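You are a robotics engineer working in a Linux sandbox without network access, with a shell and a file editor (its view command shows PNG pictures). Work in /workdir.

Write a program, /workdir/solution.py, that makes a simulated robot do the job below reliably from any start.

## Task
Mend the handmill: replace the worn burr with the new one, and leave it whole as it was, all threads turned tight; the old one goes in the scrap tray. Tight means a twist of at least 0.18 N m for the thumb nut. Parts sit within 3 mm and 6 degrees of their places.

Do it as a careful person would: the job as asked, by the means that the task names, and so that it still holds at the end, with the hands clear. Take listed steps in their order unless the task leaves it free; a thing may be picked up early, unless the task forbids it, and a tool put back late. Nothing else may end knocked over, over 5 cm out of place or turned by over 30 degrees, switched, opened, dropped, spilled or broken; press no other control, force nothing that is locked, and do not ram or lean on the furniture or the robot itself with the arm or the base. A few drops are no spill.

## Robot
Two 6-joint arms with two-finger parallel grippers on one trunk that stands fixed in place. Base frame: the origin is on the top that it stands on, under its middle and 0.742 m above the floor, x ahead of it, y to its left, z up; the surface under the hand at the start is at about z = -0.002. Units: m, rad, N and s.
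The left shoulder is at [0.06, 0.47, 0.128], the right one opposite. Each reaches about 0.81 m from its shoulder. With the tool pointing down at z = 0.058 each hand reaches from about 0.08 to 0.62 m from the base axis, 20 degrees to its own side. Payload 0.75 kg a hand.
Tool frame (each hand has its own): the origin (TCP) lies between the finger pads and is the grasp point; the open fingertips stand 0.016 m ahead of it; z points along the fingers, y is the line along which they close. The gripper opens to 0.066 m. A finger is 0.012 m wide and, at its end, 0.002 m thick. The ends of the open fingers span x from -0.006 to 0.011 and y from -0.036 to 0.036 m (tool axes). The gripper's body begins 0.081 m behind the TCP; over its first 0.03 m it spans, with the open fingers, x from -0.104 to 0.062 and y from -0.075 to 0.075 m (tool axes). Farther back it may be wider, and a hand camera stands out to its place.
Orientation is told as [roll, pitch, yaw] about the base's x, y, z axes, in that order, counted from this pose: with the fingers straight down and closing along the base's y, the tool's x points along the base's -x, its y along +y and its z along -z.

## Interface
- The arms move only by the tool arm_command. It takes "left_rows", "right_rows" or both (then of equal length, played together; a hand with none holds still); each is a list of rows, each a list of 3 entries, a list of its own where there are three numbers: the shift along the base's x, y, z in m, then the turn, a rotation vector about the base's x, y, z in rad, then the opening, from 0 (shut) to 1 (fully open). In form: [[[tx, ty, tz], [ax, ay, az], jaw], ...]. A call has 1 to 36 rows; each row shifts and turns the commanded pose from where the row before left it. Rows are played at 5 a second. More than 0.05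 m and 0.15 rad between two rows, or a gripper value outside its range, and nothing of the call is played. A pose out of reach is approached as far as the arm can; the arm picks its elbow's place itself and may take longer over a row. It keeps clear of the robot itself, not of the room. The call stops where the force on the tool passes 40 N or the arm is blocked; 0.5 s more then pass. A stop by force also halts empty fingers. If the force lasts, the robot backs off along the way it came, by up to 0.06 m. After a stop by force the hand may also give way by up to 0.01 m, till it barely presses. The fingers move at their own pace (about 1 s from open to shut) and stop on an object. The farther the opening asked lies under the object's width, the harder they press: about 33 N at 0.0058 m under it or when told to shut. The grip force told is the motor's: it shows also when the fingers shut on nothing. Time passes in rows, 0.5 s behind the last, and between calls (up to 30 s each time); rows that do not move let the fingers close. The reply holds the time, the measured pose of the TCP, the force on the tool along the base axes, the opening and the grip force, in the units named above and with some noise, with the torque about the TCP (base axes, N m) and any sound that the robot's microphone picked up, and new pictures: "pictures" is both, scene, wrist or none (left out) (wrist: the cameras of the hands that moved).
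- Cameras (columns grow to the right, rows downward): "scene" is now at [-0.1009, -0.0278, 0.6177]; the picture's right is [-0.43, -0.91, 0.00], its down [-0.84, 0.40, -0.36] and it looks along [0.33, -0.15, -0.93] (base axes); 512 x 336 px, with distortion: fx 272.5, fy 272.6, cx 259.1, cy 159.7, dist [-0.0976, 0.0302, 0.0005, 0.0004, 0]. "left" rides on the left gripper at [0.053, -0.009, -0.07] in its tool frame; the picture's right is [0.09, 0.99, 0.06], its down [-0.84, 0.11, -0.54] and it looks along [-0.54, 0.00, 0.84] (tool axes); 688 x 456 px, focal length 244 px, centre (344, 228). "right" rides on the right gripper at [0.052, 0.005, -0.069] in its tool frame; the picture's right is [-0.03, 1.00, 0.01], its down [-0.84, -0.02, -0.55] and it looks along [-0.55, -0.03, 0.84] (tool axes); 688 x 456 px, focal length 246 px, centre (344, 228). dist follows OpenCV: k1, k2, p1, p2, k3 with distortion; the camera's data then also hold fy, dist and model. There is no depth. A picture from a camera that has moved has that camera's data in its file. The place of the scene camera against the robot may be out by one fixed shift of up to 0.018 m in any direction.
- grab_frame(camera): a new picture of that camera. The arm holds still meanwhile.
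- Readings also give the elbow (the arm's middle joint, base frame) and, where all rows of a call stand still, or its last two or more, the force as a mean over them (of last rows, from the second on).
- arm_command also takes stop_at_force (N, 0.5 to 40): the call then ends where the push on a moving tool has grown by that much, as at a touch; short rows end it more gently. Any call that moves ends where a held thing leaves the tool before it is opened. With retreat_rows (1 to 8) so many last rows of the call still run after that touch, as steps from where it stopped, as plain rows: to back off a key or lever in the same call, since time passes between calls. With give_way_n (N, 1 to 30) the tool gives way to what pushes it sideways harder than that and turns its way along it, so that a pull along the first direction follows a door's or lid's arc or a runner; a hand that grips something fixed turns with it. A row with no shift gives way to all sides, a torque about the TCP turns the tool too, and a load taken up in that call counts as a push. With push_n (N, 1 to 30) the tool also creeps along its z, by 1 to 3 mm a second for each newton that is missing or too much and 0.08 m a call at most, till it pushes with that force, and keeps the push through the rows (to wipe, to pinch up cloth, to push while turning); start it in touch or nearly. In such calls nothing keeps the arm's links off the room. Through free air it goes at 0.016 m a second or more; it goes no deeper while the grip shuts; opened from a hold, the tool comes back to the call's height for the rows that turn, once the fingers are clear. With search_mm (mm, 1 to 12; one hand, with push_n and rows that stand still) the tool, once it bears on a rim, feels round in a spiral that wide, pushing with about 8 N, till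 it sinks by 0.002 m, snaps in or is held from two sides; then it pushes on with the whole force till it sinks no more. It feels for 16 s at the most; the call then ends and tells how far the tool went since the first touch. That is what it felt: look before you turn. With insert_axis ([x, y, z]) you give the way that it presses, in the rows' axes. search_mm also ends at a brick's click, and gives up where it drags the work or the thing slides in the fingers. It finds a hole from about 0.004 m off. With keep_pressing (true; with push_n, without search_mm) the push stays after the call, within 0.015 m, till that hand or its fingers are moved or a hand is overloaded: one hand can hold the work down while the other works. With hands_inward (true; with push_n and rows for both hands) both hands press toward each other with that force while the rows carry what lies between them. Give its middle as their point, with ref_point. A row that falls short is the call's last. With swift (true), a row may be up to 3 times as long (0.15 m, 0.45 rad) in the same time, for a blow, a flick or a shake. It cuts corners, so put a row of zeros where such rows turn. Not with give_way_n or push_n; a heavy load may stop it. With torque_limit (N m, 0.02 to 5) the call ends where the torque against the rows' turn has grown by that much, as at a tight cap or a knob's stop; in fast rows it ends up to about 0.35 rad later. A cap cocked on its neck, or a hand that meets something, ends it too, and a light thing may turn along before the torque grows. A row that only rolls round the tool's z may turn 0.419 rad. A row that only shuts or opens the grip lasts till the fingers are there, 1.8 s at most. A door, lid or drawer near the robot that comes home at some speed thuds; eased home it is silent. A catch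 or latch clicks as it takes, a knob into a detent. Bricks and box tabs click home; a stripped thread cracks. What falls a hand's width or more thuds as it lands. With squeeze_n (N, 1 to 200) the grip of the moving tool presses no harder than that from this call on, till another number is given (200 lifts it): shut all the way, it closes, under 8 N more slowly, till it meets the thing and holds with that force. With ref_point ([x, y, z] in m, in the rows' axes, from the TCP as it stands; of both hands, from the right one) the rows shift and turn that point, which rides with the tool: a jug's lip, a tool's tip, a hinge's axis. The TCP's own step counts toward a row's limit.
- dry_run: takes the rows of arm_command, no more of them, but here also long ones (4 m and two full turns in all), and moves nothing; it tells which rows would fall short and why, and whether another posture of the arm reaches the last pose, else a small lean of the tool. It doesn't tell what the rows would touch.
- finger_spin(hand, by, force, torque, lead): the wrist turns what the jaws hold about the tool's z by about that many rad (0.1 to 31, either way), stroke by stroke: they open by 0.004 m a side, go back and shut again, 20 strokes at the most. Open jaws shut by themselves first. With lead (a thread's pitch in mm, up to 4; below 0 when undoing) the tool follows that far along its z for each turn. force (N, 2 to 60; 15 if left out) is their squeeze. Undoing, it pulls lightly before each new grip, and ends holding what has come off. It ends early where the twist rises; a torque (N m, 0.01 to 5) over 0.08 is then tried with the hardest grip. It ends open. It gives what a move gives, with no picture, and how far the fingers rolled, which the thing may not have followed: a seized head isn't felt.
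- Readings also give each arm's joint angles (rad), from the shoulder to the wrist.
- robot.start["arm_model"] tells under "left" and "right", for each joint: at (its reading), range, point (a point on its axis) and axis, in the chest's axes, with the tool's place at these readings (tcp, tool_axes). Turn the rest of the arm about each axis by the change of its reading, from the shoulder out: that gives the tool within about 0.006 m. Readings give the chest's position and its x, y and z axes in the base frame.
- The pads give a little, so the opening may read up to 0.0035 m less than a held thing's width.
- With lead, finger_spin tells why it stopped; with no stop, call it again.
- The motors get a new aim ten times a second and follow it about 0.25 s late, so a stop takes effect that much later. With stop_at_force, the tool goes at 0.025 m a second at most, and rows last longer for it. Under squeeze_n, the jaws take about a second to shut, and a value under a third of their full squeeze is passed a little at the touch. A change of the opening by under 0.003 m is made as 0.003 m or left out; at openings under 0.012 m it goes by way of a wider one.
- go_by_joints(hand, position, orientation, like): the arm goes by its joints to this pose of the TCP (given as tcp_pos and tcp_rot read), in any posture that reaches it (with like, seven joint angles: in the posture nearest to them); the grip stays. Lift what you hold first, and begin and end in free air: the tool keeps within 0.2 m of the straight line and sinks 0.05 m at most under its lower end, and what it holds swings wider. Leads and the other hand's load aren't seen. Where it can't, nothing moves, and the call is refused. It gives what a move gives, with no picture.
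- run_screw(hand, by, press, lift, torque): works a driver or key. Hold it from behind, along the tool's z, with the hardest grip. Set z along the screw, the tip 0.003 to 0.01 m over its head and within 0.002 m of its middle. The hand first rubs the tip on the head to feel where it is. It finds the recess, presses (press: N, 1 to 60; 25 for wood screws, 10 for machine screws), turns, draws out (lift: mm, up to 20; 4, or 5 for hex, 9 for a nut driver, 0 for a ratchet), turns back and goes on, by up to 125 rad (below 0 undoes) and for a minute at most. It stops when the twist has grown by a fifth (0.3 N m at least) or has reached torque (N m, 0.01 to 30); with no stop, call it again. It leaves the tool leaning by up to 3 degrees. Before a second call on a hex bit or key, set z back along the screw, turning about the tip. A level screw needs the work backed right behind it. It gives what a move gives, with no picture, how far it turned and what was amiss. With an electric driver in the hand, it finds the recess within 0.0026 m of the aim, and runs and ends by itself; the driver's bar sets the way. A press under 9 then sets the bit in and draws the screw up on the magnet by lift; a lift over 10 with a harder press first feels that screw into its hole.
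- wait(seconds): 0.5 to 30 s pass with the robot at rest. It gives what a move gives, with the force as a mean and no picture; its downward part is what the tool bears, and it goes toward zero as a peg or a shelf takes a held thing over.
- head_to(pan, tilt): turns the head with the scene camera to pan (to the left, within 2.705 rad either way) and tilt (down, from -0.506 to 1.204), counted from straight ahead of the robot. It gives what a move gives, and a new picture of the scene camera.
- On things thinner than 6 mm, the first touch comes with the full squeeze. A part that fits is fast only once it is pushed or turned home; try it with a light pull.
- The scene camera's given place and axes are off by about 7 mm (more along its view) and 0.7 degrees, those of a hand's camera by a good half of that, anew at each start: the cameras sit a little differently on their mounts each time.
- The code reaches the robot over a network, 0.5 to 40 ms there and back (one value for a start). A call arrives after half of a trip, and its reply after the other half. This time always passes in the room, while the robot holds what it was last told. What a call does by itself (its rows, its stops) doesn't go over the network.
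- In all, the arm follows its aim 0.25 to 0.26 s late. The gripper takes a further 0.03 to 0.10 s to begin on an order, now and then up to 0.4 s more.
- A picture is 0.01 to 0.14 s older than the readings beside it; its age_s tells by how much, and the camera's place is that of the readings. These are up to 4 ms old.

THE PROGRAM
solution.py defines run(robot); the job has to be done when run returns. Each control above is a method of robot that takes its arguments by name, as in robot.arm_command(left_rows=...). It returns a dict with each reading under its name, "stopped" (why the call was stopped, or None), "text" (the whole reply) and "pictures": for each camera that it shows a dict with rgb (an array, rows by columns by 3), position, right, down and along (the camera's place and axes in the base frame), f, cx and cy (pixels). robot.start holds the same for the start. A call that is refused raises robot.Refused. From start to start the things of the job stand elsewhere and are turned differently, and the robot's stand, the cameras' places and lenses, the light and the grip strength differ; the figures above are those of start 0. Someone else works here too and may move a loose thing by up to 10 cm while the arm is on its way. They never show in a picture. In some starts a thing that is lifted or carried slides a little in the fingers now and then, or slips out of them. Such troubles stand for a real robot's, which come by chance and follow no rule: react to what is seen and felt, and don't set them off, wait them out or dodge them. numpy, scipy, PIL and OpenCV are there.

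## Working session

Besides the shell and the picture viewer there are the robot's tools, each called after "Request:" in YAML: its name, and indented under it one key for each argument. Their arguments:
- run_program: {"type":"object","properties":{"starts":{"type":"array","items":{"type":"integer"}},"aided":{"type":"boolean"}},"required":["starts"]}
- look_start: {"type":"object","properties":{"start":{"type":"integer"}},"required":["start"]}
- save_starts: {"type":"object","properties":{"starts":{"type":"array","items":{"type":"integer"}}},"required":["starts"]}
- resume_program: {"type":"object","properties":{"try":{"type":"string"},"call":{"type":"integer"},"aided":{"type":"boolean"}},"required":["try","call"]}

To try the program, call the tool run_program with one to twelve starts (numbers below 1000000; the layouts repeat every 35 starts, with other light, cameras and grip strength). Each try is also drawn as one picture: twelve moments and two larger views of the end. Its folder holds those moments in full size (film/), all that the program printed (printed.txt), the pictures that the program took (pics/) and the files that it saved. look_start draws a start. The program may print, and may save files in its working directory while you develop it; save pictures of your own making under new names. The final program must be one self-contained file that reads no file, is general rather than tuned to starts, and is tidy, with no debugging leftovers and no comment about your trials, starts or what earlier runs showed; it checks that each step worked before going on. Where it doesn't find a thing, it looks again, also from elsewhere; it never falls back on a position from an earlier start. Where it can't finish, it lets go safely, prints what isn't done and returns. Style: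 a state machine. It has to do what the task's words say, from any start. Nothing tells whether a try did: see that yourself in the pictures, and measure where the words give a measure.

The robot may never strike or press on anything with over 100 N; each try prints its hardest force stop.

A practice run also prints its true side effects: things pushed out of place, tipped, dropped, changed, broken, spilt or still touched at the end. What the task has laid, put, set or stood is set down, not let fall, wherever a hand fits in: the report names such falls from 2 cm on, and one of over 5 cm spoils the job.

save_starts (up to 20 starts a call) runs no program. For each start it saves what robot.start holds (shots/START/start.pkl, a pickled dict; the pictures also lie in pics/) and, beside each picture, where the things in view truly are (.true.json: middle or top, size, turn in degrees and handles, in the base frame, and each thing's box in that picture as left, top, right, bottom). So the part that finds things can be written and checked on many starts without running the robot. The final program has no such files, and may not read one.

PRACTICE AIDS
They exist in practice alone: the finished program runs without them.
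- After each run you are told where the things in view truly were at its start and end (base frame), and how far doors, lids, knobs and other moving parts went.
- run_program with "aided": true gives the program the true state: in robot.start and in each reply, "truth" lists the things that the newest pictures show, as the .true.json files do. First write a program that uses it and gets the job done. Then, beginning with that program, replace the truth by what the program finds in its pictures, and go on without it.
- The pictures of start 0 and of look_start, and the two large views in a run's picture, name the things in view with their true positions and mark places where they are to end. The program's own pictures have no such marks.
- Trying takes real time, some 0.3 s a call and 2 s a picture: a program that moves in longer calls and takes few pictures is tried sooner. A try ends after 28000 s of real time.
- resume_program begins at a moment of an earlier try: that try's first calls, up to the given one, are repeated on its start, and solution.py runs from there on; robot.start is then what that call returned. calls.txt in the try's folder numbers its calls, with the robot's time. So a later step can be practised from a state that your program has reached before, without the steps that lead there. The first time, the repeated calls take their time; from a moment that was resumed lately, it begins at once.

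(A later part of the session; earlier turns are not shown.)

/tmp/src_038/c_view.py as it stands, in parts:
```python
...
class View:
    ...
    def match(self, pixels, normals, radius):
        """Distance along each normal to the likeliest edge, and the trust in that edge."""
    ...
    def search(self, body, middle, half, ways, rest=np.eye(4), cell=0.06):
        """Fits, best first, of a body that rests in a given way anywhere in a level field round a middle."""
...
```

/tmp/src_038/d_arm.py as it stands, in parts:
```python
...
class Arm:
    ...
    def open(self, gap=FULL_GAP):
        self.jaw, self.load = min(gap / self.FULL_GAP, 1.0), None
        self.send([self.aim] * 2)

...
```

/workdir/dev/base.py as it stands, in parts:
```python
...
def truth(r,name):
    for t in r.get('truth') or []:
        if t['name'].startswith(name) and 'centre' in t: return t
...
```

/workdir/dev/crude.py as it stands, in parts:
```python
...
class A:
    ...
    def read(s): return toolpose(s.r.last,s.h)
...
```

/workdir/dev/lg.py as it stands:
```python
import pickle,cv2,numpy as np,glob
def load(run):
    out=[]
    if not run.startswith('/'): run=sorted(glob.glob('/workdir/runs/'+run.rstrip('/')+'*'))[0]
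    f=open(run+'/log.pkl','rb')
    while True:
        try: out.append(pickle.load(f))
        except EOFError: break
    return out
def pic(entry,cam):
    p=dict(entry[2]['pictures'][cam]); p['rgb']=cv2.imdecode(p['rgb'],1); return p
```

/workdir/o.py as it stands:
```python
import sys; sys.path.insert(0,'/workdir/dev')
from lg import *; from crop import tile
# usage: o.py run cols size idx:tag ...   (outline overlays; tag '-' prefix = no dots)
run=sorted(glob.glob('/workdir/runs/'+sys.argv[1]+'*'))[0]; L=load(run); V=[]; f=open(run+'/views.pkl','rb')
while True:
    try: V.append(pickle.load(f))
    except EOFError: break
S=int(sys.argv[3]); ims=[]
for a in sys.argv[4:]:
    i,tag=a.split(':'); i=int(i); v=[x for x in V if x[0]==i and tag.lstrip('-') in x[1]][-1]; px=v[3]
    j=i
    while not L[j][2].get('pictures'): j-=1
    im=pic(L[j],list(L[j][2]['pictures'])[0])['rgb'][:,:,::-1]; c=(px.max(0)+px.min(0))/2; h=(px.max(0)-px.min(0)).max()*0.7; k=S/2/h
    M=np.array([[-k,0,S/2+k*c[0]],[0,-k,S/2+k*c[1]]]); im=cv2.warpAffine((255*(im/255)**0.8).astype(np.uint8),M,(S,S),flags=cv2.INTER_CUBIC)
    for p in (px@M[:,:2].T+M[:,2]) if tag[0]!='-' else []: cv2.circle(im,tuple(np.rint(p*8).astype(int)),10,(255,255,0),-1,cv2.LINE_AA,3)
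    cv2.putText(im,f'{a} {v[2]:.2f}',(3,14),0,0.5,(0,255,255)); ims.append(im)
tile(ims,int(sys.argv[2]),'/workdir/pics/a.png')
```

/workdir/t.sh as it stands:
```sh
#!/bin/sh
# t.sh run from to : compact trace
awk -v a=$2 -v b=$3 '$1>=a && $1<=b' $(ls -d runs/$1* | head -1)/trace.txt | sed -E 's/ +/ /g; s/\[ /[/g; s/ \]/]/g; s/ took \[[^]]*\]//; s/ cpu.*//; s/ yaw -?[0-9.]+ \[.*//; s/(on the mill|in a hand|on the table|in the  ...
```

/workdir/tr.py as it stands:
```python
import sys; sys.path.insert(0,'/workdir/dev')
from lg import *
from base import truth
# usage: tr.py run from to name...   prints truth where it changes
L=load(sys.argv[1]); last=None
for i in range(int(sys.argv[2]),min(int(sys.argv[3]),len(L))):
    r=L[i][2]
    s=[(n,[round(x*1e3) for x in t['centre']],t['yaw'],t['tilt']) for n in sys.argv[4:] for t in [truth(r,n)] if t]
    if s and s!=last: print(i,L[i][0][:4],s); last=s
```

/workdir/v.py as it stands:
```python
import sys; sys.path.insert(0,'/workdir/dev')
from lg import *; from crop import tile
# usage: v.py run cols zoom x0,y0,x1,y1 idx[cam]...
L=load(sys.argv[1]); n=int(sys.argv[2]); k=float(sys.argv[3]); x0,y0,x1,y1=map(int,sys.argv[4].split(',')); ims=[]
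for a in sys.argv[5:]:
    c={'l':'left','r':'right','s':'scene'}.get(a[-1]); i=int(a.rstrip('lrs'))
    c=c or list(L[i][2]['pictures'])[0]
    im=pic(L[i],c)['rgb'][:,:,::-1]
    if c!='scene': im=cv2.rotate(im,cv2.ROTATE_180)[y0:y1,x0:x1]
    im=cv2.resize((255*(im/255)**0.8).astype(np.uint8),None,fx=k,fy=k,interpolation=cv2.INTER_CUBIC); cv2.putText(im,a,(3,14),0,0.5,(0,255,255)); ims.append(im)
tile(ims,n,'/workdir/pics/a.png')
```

```bash
cd /workdir && ./t.sh 038_start44 0 9999 | sed -E 's/ d \[[^]]*\]//' | awk '/INSPECT/{f=1} f' | grep -v -E ' mill |push|settle' | head -32 | cut -c1-140
```

```text
730 INSPECT thumb nut clock 1383.6
730 SEEK crank clock 1383.6
732 APPROACH crank clock 1391.5
736 crank q0.73 [0.1 0.3 0.8] r[0. 1. -19.6] ERR [-0.1 -1. 0.4] yaw 0 tilt 1/0
736 TAKE crank clock 1397.0
739 crank q0.77 [0. 0.2 -0.1] r[-0. -0.2 -19.5] ERR [-0.1 -0.5 0.3] yaw 0 tilt 0/0
741 shut 0.0129 32.9
741 ALIGN crank clock 1404.0
742 screw False q6 -0.291 twist -1.20 gap 0.0177 [28.7 6. -12.5] [1.3 -4.9 7.6]
743 screw False q6 -0.239 twist -1.29 gap 0.0186 [29. 6.8 -12.7] [-0.5 -2.8 2.]
743 RELEASE crank clock 1407.0
746 CHECK crank clock 1411.0
747 crank q0.36 [3.6 -7. 0.4] r[-1.1 -0.2 0.2] ERR [3.7 -5. 0.9] yaw 15 tilt 1/0
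747 RECOVER crank clock 1411.0
749 SEEK crank clock 1415.3
751 APPROACH crank clock 1417.8
755 crank q0.73 [-0.4 0.3 0.9] r[0.1 1.4 -14.3] ERR [0.3 -0.6 0.3] yaw 1 tilt 1/0
755 TAKE crank clock 1422.9
758 crank q0.80 [-0.1 0.2 -0.3] r[-0.1 -0.3 -14.3] ERR [0.4 -0.2 0.3] yaw 0 tilt 0/0
761 shut 0.0125 32.9
761 ALIGN crank clock 1430.7
762 screw False q6 -0.296 twist -1.16 gap 0.0171 [28.4 5.1 -13.2] [1.9 -3.7 1.6]
763 screw False q6 -0.238 twist -1.22 gap 0.0182 [28.8 6.3 -13.5] [1.2 -3.3 3.4]
763 RELEASE crank clock 1433.4
766 CHECK crank clock 1437.4
767 crank q0.34 [3.3 -6.2 0.1] r[-0.6 -0.3 -0.] ERR [3.1 -3.7 0.6] yaw 14 tilt 1/0
767 RECOVER crank clock 1437.4
769 SEEK crank clock 1441.6
771 APPROACH crank clock 1444.0
775 crank q0.69 [1.4 -0.3 -1.1] r[-0. -0. -13.3] ERR [-0.4 -1.1 -0.8] yaw 0 tilt 0/0
775 TAKE crank clock 1449.0
778 crank q0.77 [0.2 -0. -0.5] r[0. -0.7 -13.3] ERR [-0.1 0.4 0.3] yaw 1 tilt 1/0
```

```bash
cd /workdir && grep -E 'MOUNT|START_THREAD|SCREW_DOWN|TIGHTEN|ALIGN' runs/038_start44/trace.txt | head -14 | cut -d' ' -f1-3 | tr '\n' ';'; echo; python3 tr.py 038_start44 610 732 crank runner thumb brass | sed -E "s/[][(),']//g" | awk '{k=$7" "$8" "$13} k!=p{print; p=k}' | cut -c1-150 | tail -28; ./t.sh 038_start44 685 730 | grep -E 'screw|TIGHT' | cut -c1-45 | paste - - -
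```

```text
404 MOUNT new;424 MOUNT new;466 MOUNT runner;504 MOUNT hopper;557 MOUNT hopper;610 MOUNT crank;623 ALIGN crank;641 MOUNT thumb;648 START_THREAD thumb;654 SCREW_DOWN thumb;699 TIGHTEN thumb;741 ALIGN crank;761 ALIGN crank;782 ALIGN crank;
610 grab crank 262 200 57 20.0 0 runner 187 62 125 92.0 0 thumb 203 241 4 134.0 0 brass 187 62 106 -177.0 0
612 arm_ crank 189 23 237 -88.0 1 runner 187 62 125 92.0 0 thumb 203 241 4 134.0 0 brass 187 62 106 -177.0 0
613 arm_ crank 189 23 219 -88.0 0 runner 187 62 125 92.0 0 thumb 203 241 4 134.0 0 brass 187 62 106 -177.0 0
614 arm_ crank 190 24 210 -87.0 0 runner 187 62 125 92.0 0 thumb 203 241 4 134.0 0 brass 187 62 106 -177.0 0
617 arm_ crank 188 23 187 -88.0 0 runner 187 62 125 92.0 0 thumb 203 241 4 134.0 0 brass 187 62 106 -177.0 0
618 arm_ crank 188 24 195 -88.0 1 runner 187 62 125 92.0 0 thumb 203 241 4 134.0 0 brass 187 62 106 -177.0 0
619 arm_ crank 189 22 198 -88.0 0 runner 187 62 125 92.0 0 thumb 203 241 4 134.0 0 brass 187 62 106 -177.0 0
623 arm_ crank 189 23 178 -87.0 0 runner 187 62 125 92.0 0 thumb 203 241 4 134.0 0 brass 187 62 106 -177.0 0
624 arm_ crank 191 24 177 -86.0 0 runner 188 63 125 93.0 0 thumb 203 241 4 134.0 0 brass 187 62 106 -177.0 0
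626 arm_ crank 190 22 174 -87.0 6 runner 188 62 125 93.0 0 thumb 203 241 4 134.0 0 brass 187 62 106 -177.0 0
683 arm_ crank 177 23 174 -106.0 6 runner 187 62 125 75.0 0 thumb 187 62 177 28.0 0 brass 187 62 106 -177.0 0
690 arm_ crank 176 24 176 -106.0 3 runner 187 62 125 75.0 0 thumb 187 62 176 70.0 0 brass 187 62 106 -177.0 0
696 arm_ crank 176 25 177 -106.0 0 runner 187 62 125 75.0 0 thumb 187 62 175 109.0 0 brass 187 62 106 -177.0 0
722 arm_ crank 176 25 177 -107.0 0 runner 187 62 125 75.0 0 thumb 187 62 175 88.0 0 brass 187 62 106 -177.0 0
691 screw False q6 -2.770 twist 0.10 gap 0.02	697 screw True q6 -2.691 twist -0.40 gap 0.02	699 TIGHTEN thumb nut clock 1358.2
700 screw False q6 2.812 twist 0.05 gap 0.045	701 screw False q6 2.785 twist 0.04 gap 0.045	702 screw False q6 2.758 twist 0.08 gap 0.045
703 screw False q6 2.735 twist 0.06 gap 0.045	704 screw False q6 2.713 twist 0.03 gap 0.045	705 screw False q6 2.686 twist 0.08 gap 0.045
706 screw False q6 2.661 twist 0.08 gap 0.045	712 screw False q6 2.804 twist 0.31 gap 0.027	713 screw False q6 2.777 twist 0.33 gap 0.027
714 screw False q6 2.752 twist 0.31 gap 0.027	715 screw False q6 2.727 twist 0.27 gap 0.027	716 screw False q6 2.699 twist 0.25 gap 0.027
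717 screw False q6 2.674 twist 0.15 gap 0.027	718 screw False q6 2.655 twist 0.19 gap 0.027	719 screw False q6 2.629 twist 0.15 gap 0.027
720 screw False q6 2.601 twist 0.13 gap 0.027	721 screw False q6 2.576 twist 0.17 gap 0.026	722 screw False q6 2.554 twist 0.25 gap 0.026
723 screw False q6 2.529 twist 0.27 gap 0.026	724 screw False q6 2.506 twist 0.40 gap 0.026	725 screw False q6 2.480 twist 0.42 gap 0.026
726 screw False q6 2.464 twist 0.45 gap 0.026		
```

```bash
cd /workdir && ./t.sh 038_start44 648 712 | grep -E 'screw.*gap 0.02|nut q' | sed -E 's/ d \[[^]]*\]//' | cut -c1-120; echo; ./t.sh 038_start64 36 95 | grep -E 'screw.*gap 0.02|nut q' | sed -E 's/ d \[[^]]*\]//' | cut -c1-120; python3 tr.py 038_start64 60 96 thumb | sed -E "s/[][(),']//g" | cut -d' ' -f1,6,7 | tr '\n' ';'
```

```text
650 screw False q6 -2.779 twist 0.08 gap 0.0268 [2.7 -0.4 14.] [-1. -2.5 -8.2]
655 thumb nut q0.63 [-0.3 -0.4 4.8] r[-0.3 -0.2 0.] ERR [-0.3 0.3 -0.9] yaw 9 tilt 0/0
660 screw False q6 -2.776 twist 0.09 gap 0.0274 [2.1 -0.2 13.8] [-2.2 5.3 -0.3]
667 screw False q6 -2.776 twist 0.08 gap 0.0274 [2. -0.1 12.9] [0.6 -0.3 -4.8]
675 screw False q6 -2.776 twist 0.06 gap 0.0268 [2.9 -0.1 12.7] [-0.4 2.6 1.9]
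678 thumb nut q0.57 [-0.7 -0.1 1.] r[-0.2 -0.5 -0.1] ERR [-0.1 0.7 -1.8] yaw 9 tilt 1/0
684 screw False q6 -2.774 twist 0.07 gap 0.0274 [1.8 0. 9.8] [-0.8 -4.3 0.]
691 screw False q6 -2.770 twist 0.10 gap 0.0272 [2.8 -0.1 9.1] [-1. 4.4 0.]
697 screw True q6 -2.691 twist -0.40 gap 0.0268 [2.6 0. 10.4] [-0.3 -0.6 0.2]
707 thumb nut q0.60 [0.4 -0.3 -0.9] r[-0.3 -0.1 0.] ERR [-0.3 -0.3 -0.7] yaw 5 tilt 0/0
712 screw False q6 2.804 twist 0.31 gap 0.0274 [0.8 -0.1 10.5] [-2.7 3.3 0.]

39 thumb nut q0.70 [-0.6 -0.2 0.5] r[0. 0.1 -0.] ERR [-0.2 0.5 -2.2] yaw 1 tilt 0/0
42 thumb nut q0.65 [-0.5 -0.3 0.8] r[-0.3 -0.2 -0.] ERR [-0.3 0.5 -2.] yaw 2 tilt 0/0
46 screw False q6 2.796 twist -0.10 gap 0.0283 [1.4 -0.4 11.7] [1.1 -0.3 3.1]
55 screw False q6 2.807 twist -0.11 gap 0.0277 [1.2 -0.3 13.1] [-1.6 5.1 -0.1]
60 thumb nut q0.59 [-0.4 -0.4 2.8] r[0. -0.7 0.] ERR [-0.5 0.4 -1.9] yaw -5 tilt 1/0
64 screw False q6 2.801 twist -0.08 gap 0.0281 [1.1 -0.3 12.] [-1.3 4.1 5.4]
73 screw False q6 2.807 twist -0.10 gap 0.0283 [1.5 -0.3 14.6] [-0.9 4.3 3.1]
82 screw False q6 2.797 twist -0.08 gap 0.0277 [2.3 -0.4 15.3] [-0.4 2.9 -1.7]
87 thumb nut q0.68 [-1.1 -0.8 5.] r[0.5 -0.7 -0.1] ERR [-1. 1.1 -2.7] yaw -5 tilt 1/0
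91 screw False q6 2.802 twist -0.04 gap 0.0281 [1.5 -0.2 13.7] [-1.5 4.8 0.9]
95 thumb nut q0.64 [2.7 -0.1 29.4] r[-179. 1.6 30.] ERR [-0.3 -1.1 0.3] yaw -14 tilt 2/3
60 183 -169.0;63 184 128.0;64 184 152.0;65 184 153.0;72 185 88.0;73 185 113.0;81 186 46.0;82 186 70.0;90 187 7.0;91 187 31.0;92 195 32.0;93 195 40.0;94 196 40.0;
```

```bash
cd /workdir && export OMP_NUM_THREADS=1; cat > /tmp/q3.py <<'E'
import sys,re,os; sys.path.insert(0,'/workdir/dev')
from lg import *; from base import truth
for d in sorted(glob.glob('/workdir/runs/'+sys.argv[1]+'*')):
    L=load(d); h=truth(L[0][2],'brass'); z0,z1=h['foot_top_z']; unit=(z1-z0)/84.2; out={1:[],-1:[]}
    us=re.findall(r'unit ([\d.]+)',open(d+'/trace.txt').read()); unit=float(us[-1])*1e-3
    for l in open(d+'/trace.txt'):
        m=re.match(r'(\d+) +screw \w+ q6 (\S+) twist \S+ gap 0.02\d* \[(.*?)\]',l)
        if m and abs(abs(float(m[2]))-2.79)<.04:
            t=truth(L[int(m[1])][2],'thumb'); z=float(m[3].split()[2])
            if t: out[np.sign(float(m[2]))].append(round(183-(15.4-z)/unit*1e-3-(69.5+(t['foot_top_z'][0]-z0)/unit),1))
    print(os.path.basename(d),*out[1][:8],'|',*out[-1])
E
python3 /tmp/q3.py 038; python3 /tmp/q3.py 034
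```

```text
038_start36 4.4 3.6 2.3 -0.3 0.3 2.6 1.6 2.9 |
038_start38 |
038_start40 4.0 3.1 1.4 2.2 0.9 0.7 3.7 |
038_start44 2.2 2.6 0.4 0.9 -0.6 0.5 1.2 3.5 | 1.0 1.8 1.9 2.7 0.8 1.1
038_start45 2.9 3.3 1.8 3.8 1.9 0.6 0.7 3.0 | 1.1 2.7 4.3 3.3
038_start46 |
038_start62 1.0 2.8 0.1 0.3 1.0 -0.2 |
038_start64 1.5 1.9 -0.2 1.4 1.1 -1.5 3.6 3.6 | -1.7 0.8 1.0 -0.2 1.0 2.9 2.3
034_start27 1.2 0.9 0.6 1.8 1.0 2.0 |
034_start29 1.0 1.1 1.3 1.9 -0.5 2.8 |
034_start3 |
034_start30 1.9 3.3 1.5 3.5 2.7 0.3 -1.2 0.3 |
034_start31 2.5 3.1 -0.5 0.2 0.1 0.5 0.4 2.3 | -0.7 2.2 0.4 0.6 0.9 1.0 2.0
034_start32 1.0 1.4 3.5 1.4 0.1 0.9 0.3 |
034_start34 |
034_start5 3.8 3.5 1.3 1.1 -0.2 0.7 0.8 |
```

```bash
cd /workdir && grep -B1 START_THREAD runs/03*/trace.txt | grep push | sed -E 's/runs.//; s/.trace.txt-//; s/ +/ /g; s/\[ /[/g' | sed -E 's/push \[\S+ \S+ \S+/[/' | paste - - | cut -c1-150; ./t.sh 038_start64 543 560 | sed -E 's/ d \[[^]]*\]//' | cut -c1-130; python3 tr.py 038_start64 546 550 thumb crank;  ./t.sh 038_start36 0 999 | sed -E 's/ d \[[^]]*\]//' | awk '/MOUNT thumb/{f++} f>=2' | grep -E 'nut q|screw|push|START' | head -22 | cut -c1-130
```

```text
030_start12434 [ 0.2 0.2 4.3] F [1.2 -1.3 7.7] h 180.3	030_start13400 [ 0. 0.2 3.9] F [0.6 -2.5 9.8] h 180.1
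030_start17438 [ -0.4 -0.4 4.3] F [1.2 0.2 11.2] h 180.4	030_start18410 [ 0.2 0. 4.9] F [0.9 -1.7 8.5] h 180.9
030_start19458 [ 0.1 -0.7 4.8] F [0.2 -0.1 12.9] h 181.0	030_start21400 [ -0.5 -1.5 4.2] F [0.4 0. 10.7] h 180.3
030_start22429 [ 0.3 1. 3.8] F [0.9 -2.1 9.6] h 179.7	030_start23425 [ 0.3 -0.1 5.6] F [0.3 1. 11.9] h 181.7
030_start24431 [ -0.1 0.1 4.7] F [1. -4.5 5. ] h 180.4	030_start28480 [ 0.1 0.2 6.3] F [0.9 -3.5 6.3] h 181.8
031_start14456 [ 0.2 -0.6 4.4] F [1.8 -5.4 4.3] h 180.5	031_start20427 [ -0. -0.7 3.5] F [-0.6 0.6 1.9] h 179.4
031_start25445 [ -0.1 0. 4.9] F [-1.2 -1.8 9.5] h 181.0	031_start26402 [ -0.2 0.5 4.5] F [0.4 -1.2 11.5] h 180.6
031_start8446 [ 0.2 -0.5 4.2] F [1.2 -6.3 4.5] h 180.1	032_start33585 [ 0.3 -1.2 4.1] F [0.9 -5.3 6.4] h 180.0
034_start31759 [ 0.2 0.9 3.5] F [0.1 0.6 5.4] h 179.7	034_start34667 [ -0.3 -1.4 4.7] F [0.5 -3.8 5.7] h 180.4
037_start30508 [ -0.4 0.5 3.3] F [1.3 -4.6 4.7] h 179.4	038_start36662 [ 0.6 -1.5 3.6] F [1.9 -7.3 3.5] h 179.8
038_start36677 [ -1.3 0.6 3. ] F [1.3 -4. 6. ] h 179.1	038_start36696 [ -1.2 -1.3 5.9] F [1.4 -8.9 1.7] h 182.1
038_start36721 [ 0.3 -2.3 4.1] F [1.4 -7.8 2. ] h 180.2	038_start44648 [ -0.2 0.5 2.6] F [2.2 -7. 2.7] h 178.7
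038_start45553 [ 0.1 1.6 1.5] F [0.2 -1.2 8. ] h 177.4	038_start64560 [ -1.9 2. 2.7] F [-0.1 1.3 10. ] h 178.6
543 thumb nut q0.60 [4.1 0.2 18.6] r[-180. -0.3 165.2] ERR [0.2 2.2 -3.4] yaw 1 tilt 0/1
543 slide thumb nut [1.3 5.6 2.8 2.1 0.2 -0.4]
547 settle 4 [-1.8 -0.2 -3.2 -0.3 -0.3 -0.6]
548 ! ['stopped in row 4 (left hand): the force on the tool passed its limit at 40 N (the readings are from after the stop); the c
548 RECOVER thumb nut clock 970.4
548 LIFT thumb nut clock 970.4
549 push [-20.5 -5.9 0.1 0.3 -1.3 -4.4] F [0.1 -0.2 -3.3] h 198.7
552 settle 3 [-7.4 -4.7 1.3 0.4 -0. 3.6]
553 thumb nut q0.70 [4.1 0.1 18.8] r[180. -1.8 165.] ERR [-0.3 2.6 -4.4] yaw 1 tilt 2/1
553 slide thumb nut [8.1 29.7 -0.7 2. 0.1 -0.2]
553 MOUNT thumb nut clock 974.7
557 settle 1 [-3.1 0.2 2. -0.6 -0.4 1.]
558 thumb nut q0.62 [4. 0.1 18.9] r[179.8 -1.8 164.9] ERR [0.4 2.7 -3.9] yaw 1 tilt 0/0
558 slide thumb nut [10.6 29.4 -1. 1.9 0.1 -0.1]
559 settle 1 [1.2 -0.5 2.3 -0.6 -0.1 1.7]
560 push [6.3 -0.8 1.2 -1.9 2. 2.7] F [-0.1 1.3 10.] h 178.6
560 START_THREAD thumb nut clock 982.9
546 arm_ [('thumb', [172, 49, 194], -50.0, 1), ('crank', [177, 8, 177], -86.0, 7)]
547 arm_ [('thumb', [173, 49, 194], -50.0, 1), ('crank', [177, 8, 177], -86.0, 7)]
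548 arm_ [('thumb', [173, 51, 188], -50.0, 1), ('crank', [177, 8, 177], -86.0, 7)]
549 arm_ [('thumb', [174, 49, 207], -50.0, 2), ('crank', [177, 8, 177], -86.0, 7)]
657 thumb nut q0.69 [2.3 0.1 18.6] r[179.5 -0.2 -120.3] ERR [0.5 1.8 -2.8] yaw 14 tilt 1/2
662 push [-8.5 -2.8 2.6 0.6 -1.5 3.6] F [1.9 -7.3 3.5] h 179.8
662 START_THREAD thumb nut clock 1189.8
663 screw False q6 -1.454 twist 0.07 gap 0.0265 [-0.4 4. 16.6] [-1.4 5.6 -2.1]
664 push [31. 10.5 -6. -0.4 -0.7 -0.] F [-1.8 8.7 -3.6] h 192.3
665 push [35.9 9.7 -0.3 -0.3 -0.7 1.] F [-2.4 9. -3.7] h 204.0
668 thumb nut q0.76 [2.5 -0. 18.2] r[179.3 -0. -120.3] ERR [-2.2 -0.6 -3.5] yaw 14 tilt 5/6
674 thumb nut q0.68 [2.3 -0. 18.5] r[179.4 0.2 -120.3] ERR [0.8 1.3 -2.4] yaw 14 tilt 0/1
677 push [0.7 1.4 3.3 -1.3 0.6 3.] F [1.3 -4. 6.] h 179.1
677 START_THREAD thumb nut clock 1221.5
678 screw False q6 -1.464 twist 0.03 gap 0.0265 [3.1 0.5 14.3] [0.8 -4.2 3.]
679 push [36.1 14.7 -2.3 -1.5 2. -0.4] F [-1. 8.1 -3.7] h 189.5
680 push [35.8 9.3 -2.6 -0.8 0.6 -0.9] F [-2.4 8.5 -4.2] h 202.2
683 thumb nut q0.78 [1.8 -0.1 17.8] r[174.6 -2.9 -119.6] ERR [-1.4 0.1 -3.] yaw 14 tilt 6/5
689 thumb nut q0.73 [1.8 0. 18.] r[174.6 -3.6 -119.5] ERR [1. 2.1 -2.6] yaw 15 tilt 1/1
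696 push [-12.5 -1.5 -1.9 -1.2 -1.3 5.9] F [1.4 -8.9 1.7] h 182.1
696 START_THREAD thumb nut clock 1257.1
697 screw False q6 -1.502 twist 0.04 gap 0.0265 [3.5 2.4 23.4] [-1.7 8.1 -4.5]
698 push [24.7 11. -6.1 -1.2 1. 6.3] F [-1.5 8.5 -4.6] h 206.6
699 push [14.4 3.9 -4.8 -0.8 3. 13.6] F [-1.1 8. -4.5] h 217.0
707 thumb nut q0.83 [1.8 0.1 17.8] r[174.8 -3.6 -119.5] ERR [-1.4 -0.3 -2.9] yaw 14 tilt 2/2
713 thumb nut q0.67 [1.8 0.1 18.] r[174.7 -4. -119.4] ERR [0.1 1.4 -2.9] yaw 15 tilt 1/1
```

```bash
cd /workdir && cat > /tmp/q4.py <<'E'
import re,glob,sys
for f in sorted(glob.glob('/workdir/runs/'+sys.argv[1]+'*/trace.txt')):
    st=None; o={}
    for l in open(f):
        m=re.match(r'\d+ ([A-Z_]+) (.*?) clock',l)
        if m: st=m[1]+' '+m[2]
        m=re.search(r'(in a hand|on the mill) q.*ERR \[(.*?)\]',l)
        if m and st in('CHECK hopper','MOUNT crank','CHECK crank','MOUNT thumb nut'): o.setdefault(st,' '.join(f'{float(x):4.1f}' for x in m[2].split()))
    if len(o)==4: print(f.split('/')[3].replace('start','').ljust(7),' | '.join(o.values()))
E
python3 /tmp/q4.py 03; python3 o.py 038_start36 3 400 657:nut; python3 v.py 038_start36 2 1 0,0,688,456 657 
```

```text
030_12   0.2  0.0  0.4 | -0.1  0.4  0.2 | -0.6  0.4 -0.2 | -0.5 -0.0 -0.7
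030_13   0.3 -0.2 -0.0 |  0.3 -0.3 -0.5 | -0.2  0.0  0.0 |  0.1  0.4  0.1
030_17   0.2 -0.3  0.5 |  0.4 -1.0  0.6 |  0.0  0.3 -0.2 | -0.6  0.8 -0.3
030_18  -0.9  0.6 -0.5 | -1.3  0.6 -0.2 | -0.6  0.1  0.2 | -0.7  0.9 -0.5
030_19   0.1 -0.0  1.0 | -0.5  0.3  1.0 | -0.2  0.6  0.7 | -0.2  0.7  0.0
030_21   0.3 -0.3 -0.9 | -0.2 -0.4 -0.7 |  0.1  0.1  0.2 |  0.5  0.3 -0.6
030_22   0.2  0.1 -0.4 |  0.3 -0.4 -0.1 | -0.1  0.3  0.3 |  0.1  0.2 -0.3
030_23   0.5 -0.0  0.0 |  0.3 -0.2 -0.8 |  0.5 -0.1 -0.5 |  0.5  0.4 -0.9
030_24   0.8  0.0 -0.6 | -0.7  0.1 -0.0 | -0.5 -0.2 -0.0 |  0.3  1.0 -1.1
030_28   0.7  0.3  0.3 |  0.5  0.6 -0.6 |  0.8  0.7 -0.1 |  0.1  0.6 -0.4
031_14  -0.3 -0.1  0.5 | -0.6 -0.1  0.4 | -0.8  0.3  0.6 | -0.1  0.5 -0.3
031_20   0.1 -0.3  1.3 |  0.1 -0.6  0.5 |  0.4 -0.0  0.7 | -0.1 -0.4 -0.7
031_25  -0.5  0.2  0.3 |  0.0  0.2 -0.2 | -0.4  0.1 -0.1 |  0.1  0.6 -1.1
031_26   0.9 -0.4  0.4 |  0.4 -1.4  0.1 | -0.0 -1.2  0.4 |  0.3  0.4  0.1
031_8    0.5  0.4  0.5 | -0.2  0.2  0.3 |  0.7  0.1  0.6 |  0.4  0.1  0.1
032_33  -0.5 -0.1  0.3 |  0.2 -1.0 -0.8 | -0.1 -0.2 -0.5 |  0.7 -0.1 -1.0
034_31  -0.4 -0.7 -0.2 | -0.1 -1.0 -0.1 | -0.3 -0.6 -0.2 |  0.0  1.8 -2.8
034_34   0.3  0.3  0.0 |  0.1 -0.5 -0.1 |  0.5  0.1  0.1 |  0.2  1.3 -2.9
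037_30  -0.9 -0.4  0.1 | -0.5 -0.9 -0.6 | -0.0 -0.3 -0.9 | -0.0  1.5 -3.4
038_36  -0.3 -0.1  0.1 | -0.3 -0.3 -0.2 | -0.5 -0.2 -0.2 |  0.5  1.8 -2.8
038_44  -0.3  0.5  0.3 |  0.3 -0.8  0.6 | -0.3 -0.4  0.0 | -0.6  1.3 -3.1
038_45  -0.4 -0.5  0.1 | -1.0 -0.6 -0.5 | -0.5 -0.3  0.1 | -0.0  1.7 -3.7
038_64   0.6 -0.1 -0.1 |  0.8 -0.3  0.5 |  0.4  0.5 -0.1 |  0.2  2.2 -3.4
```

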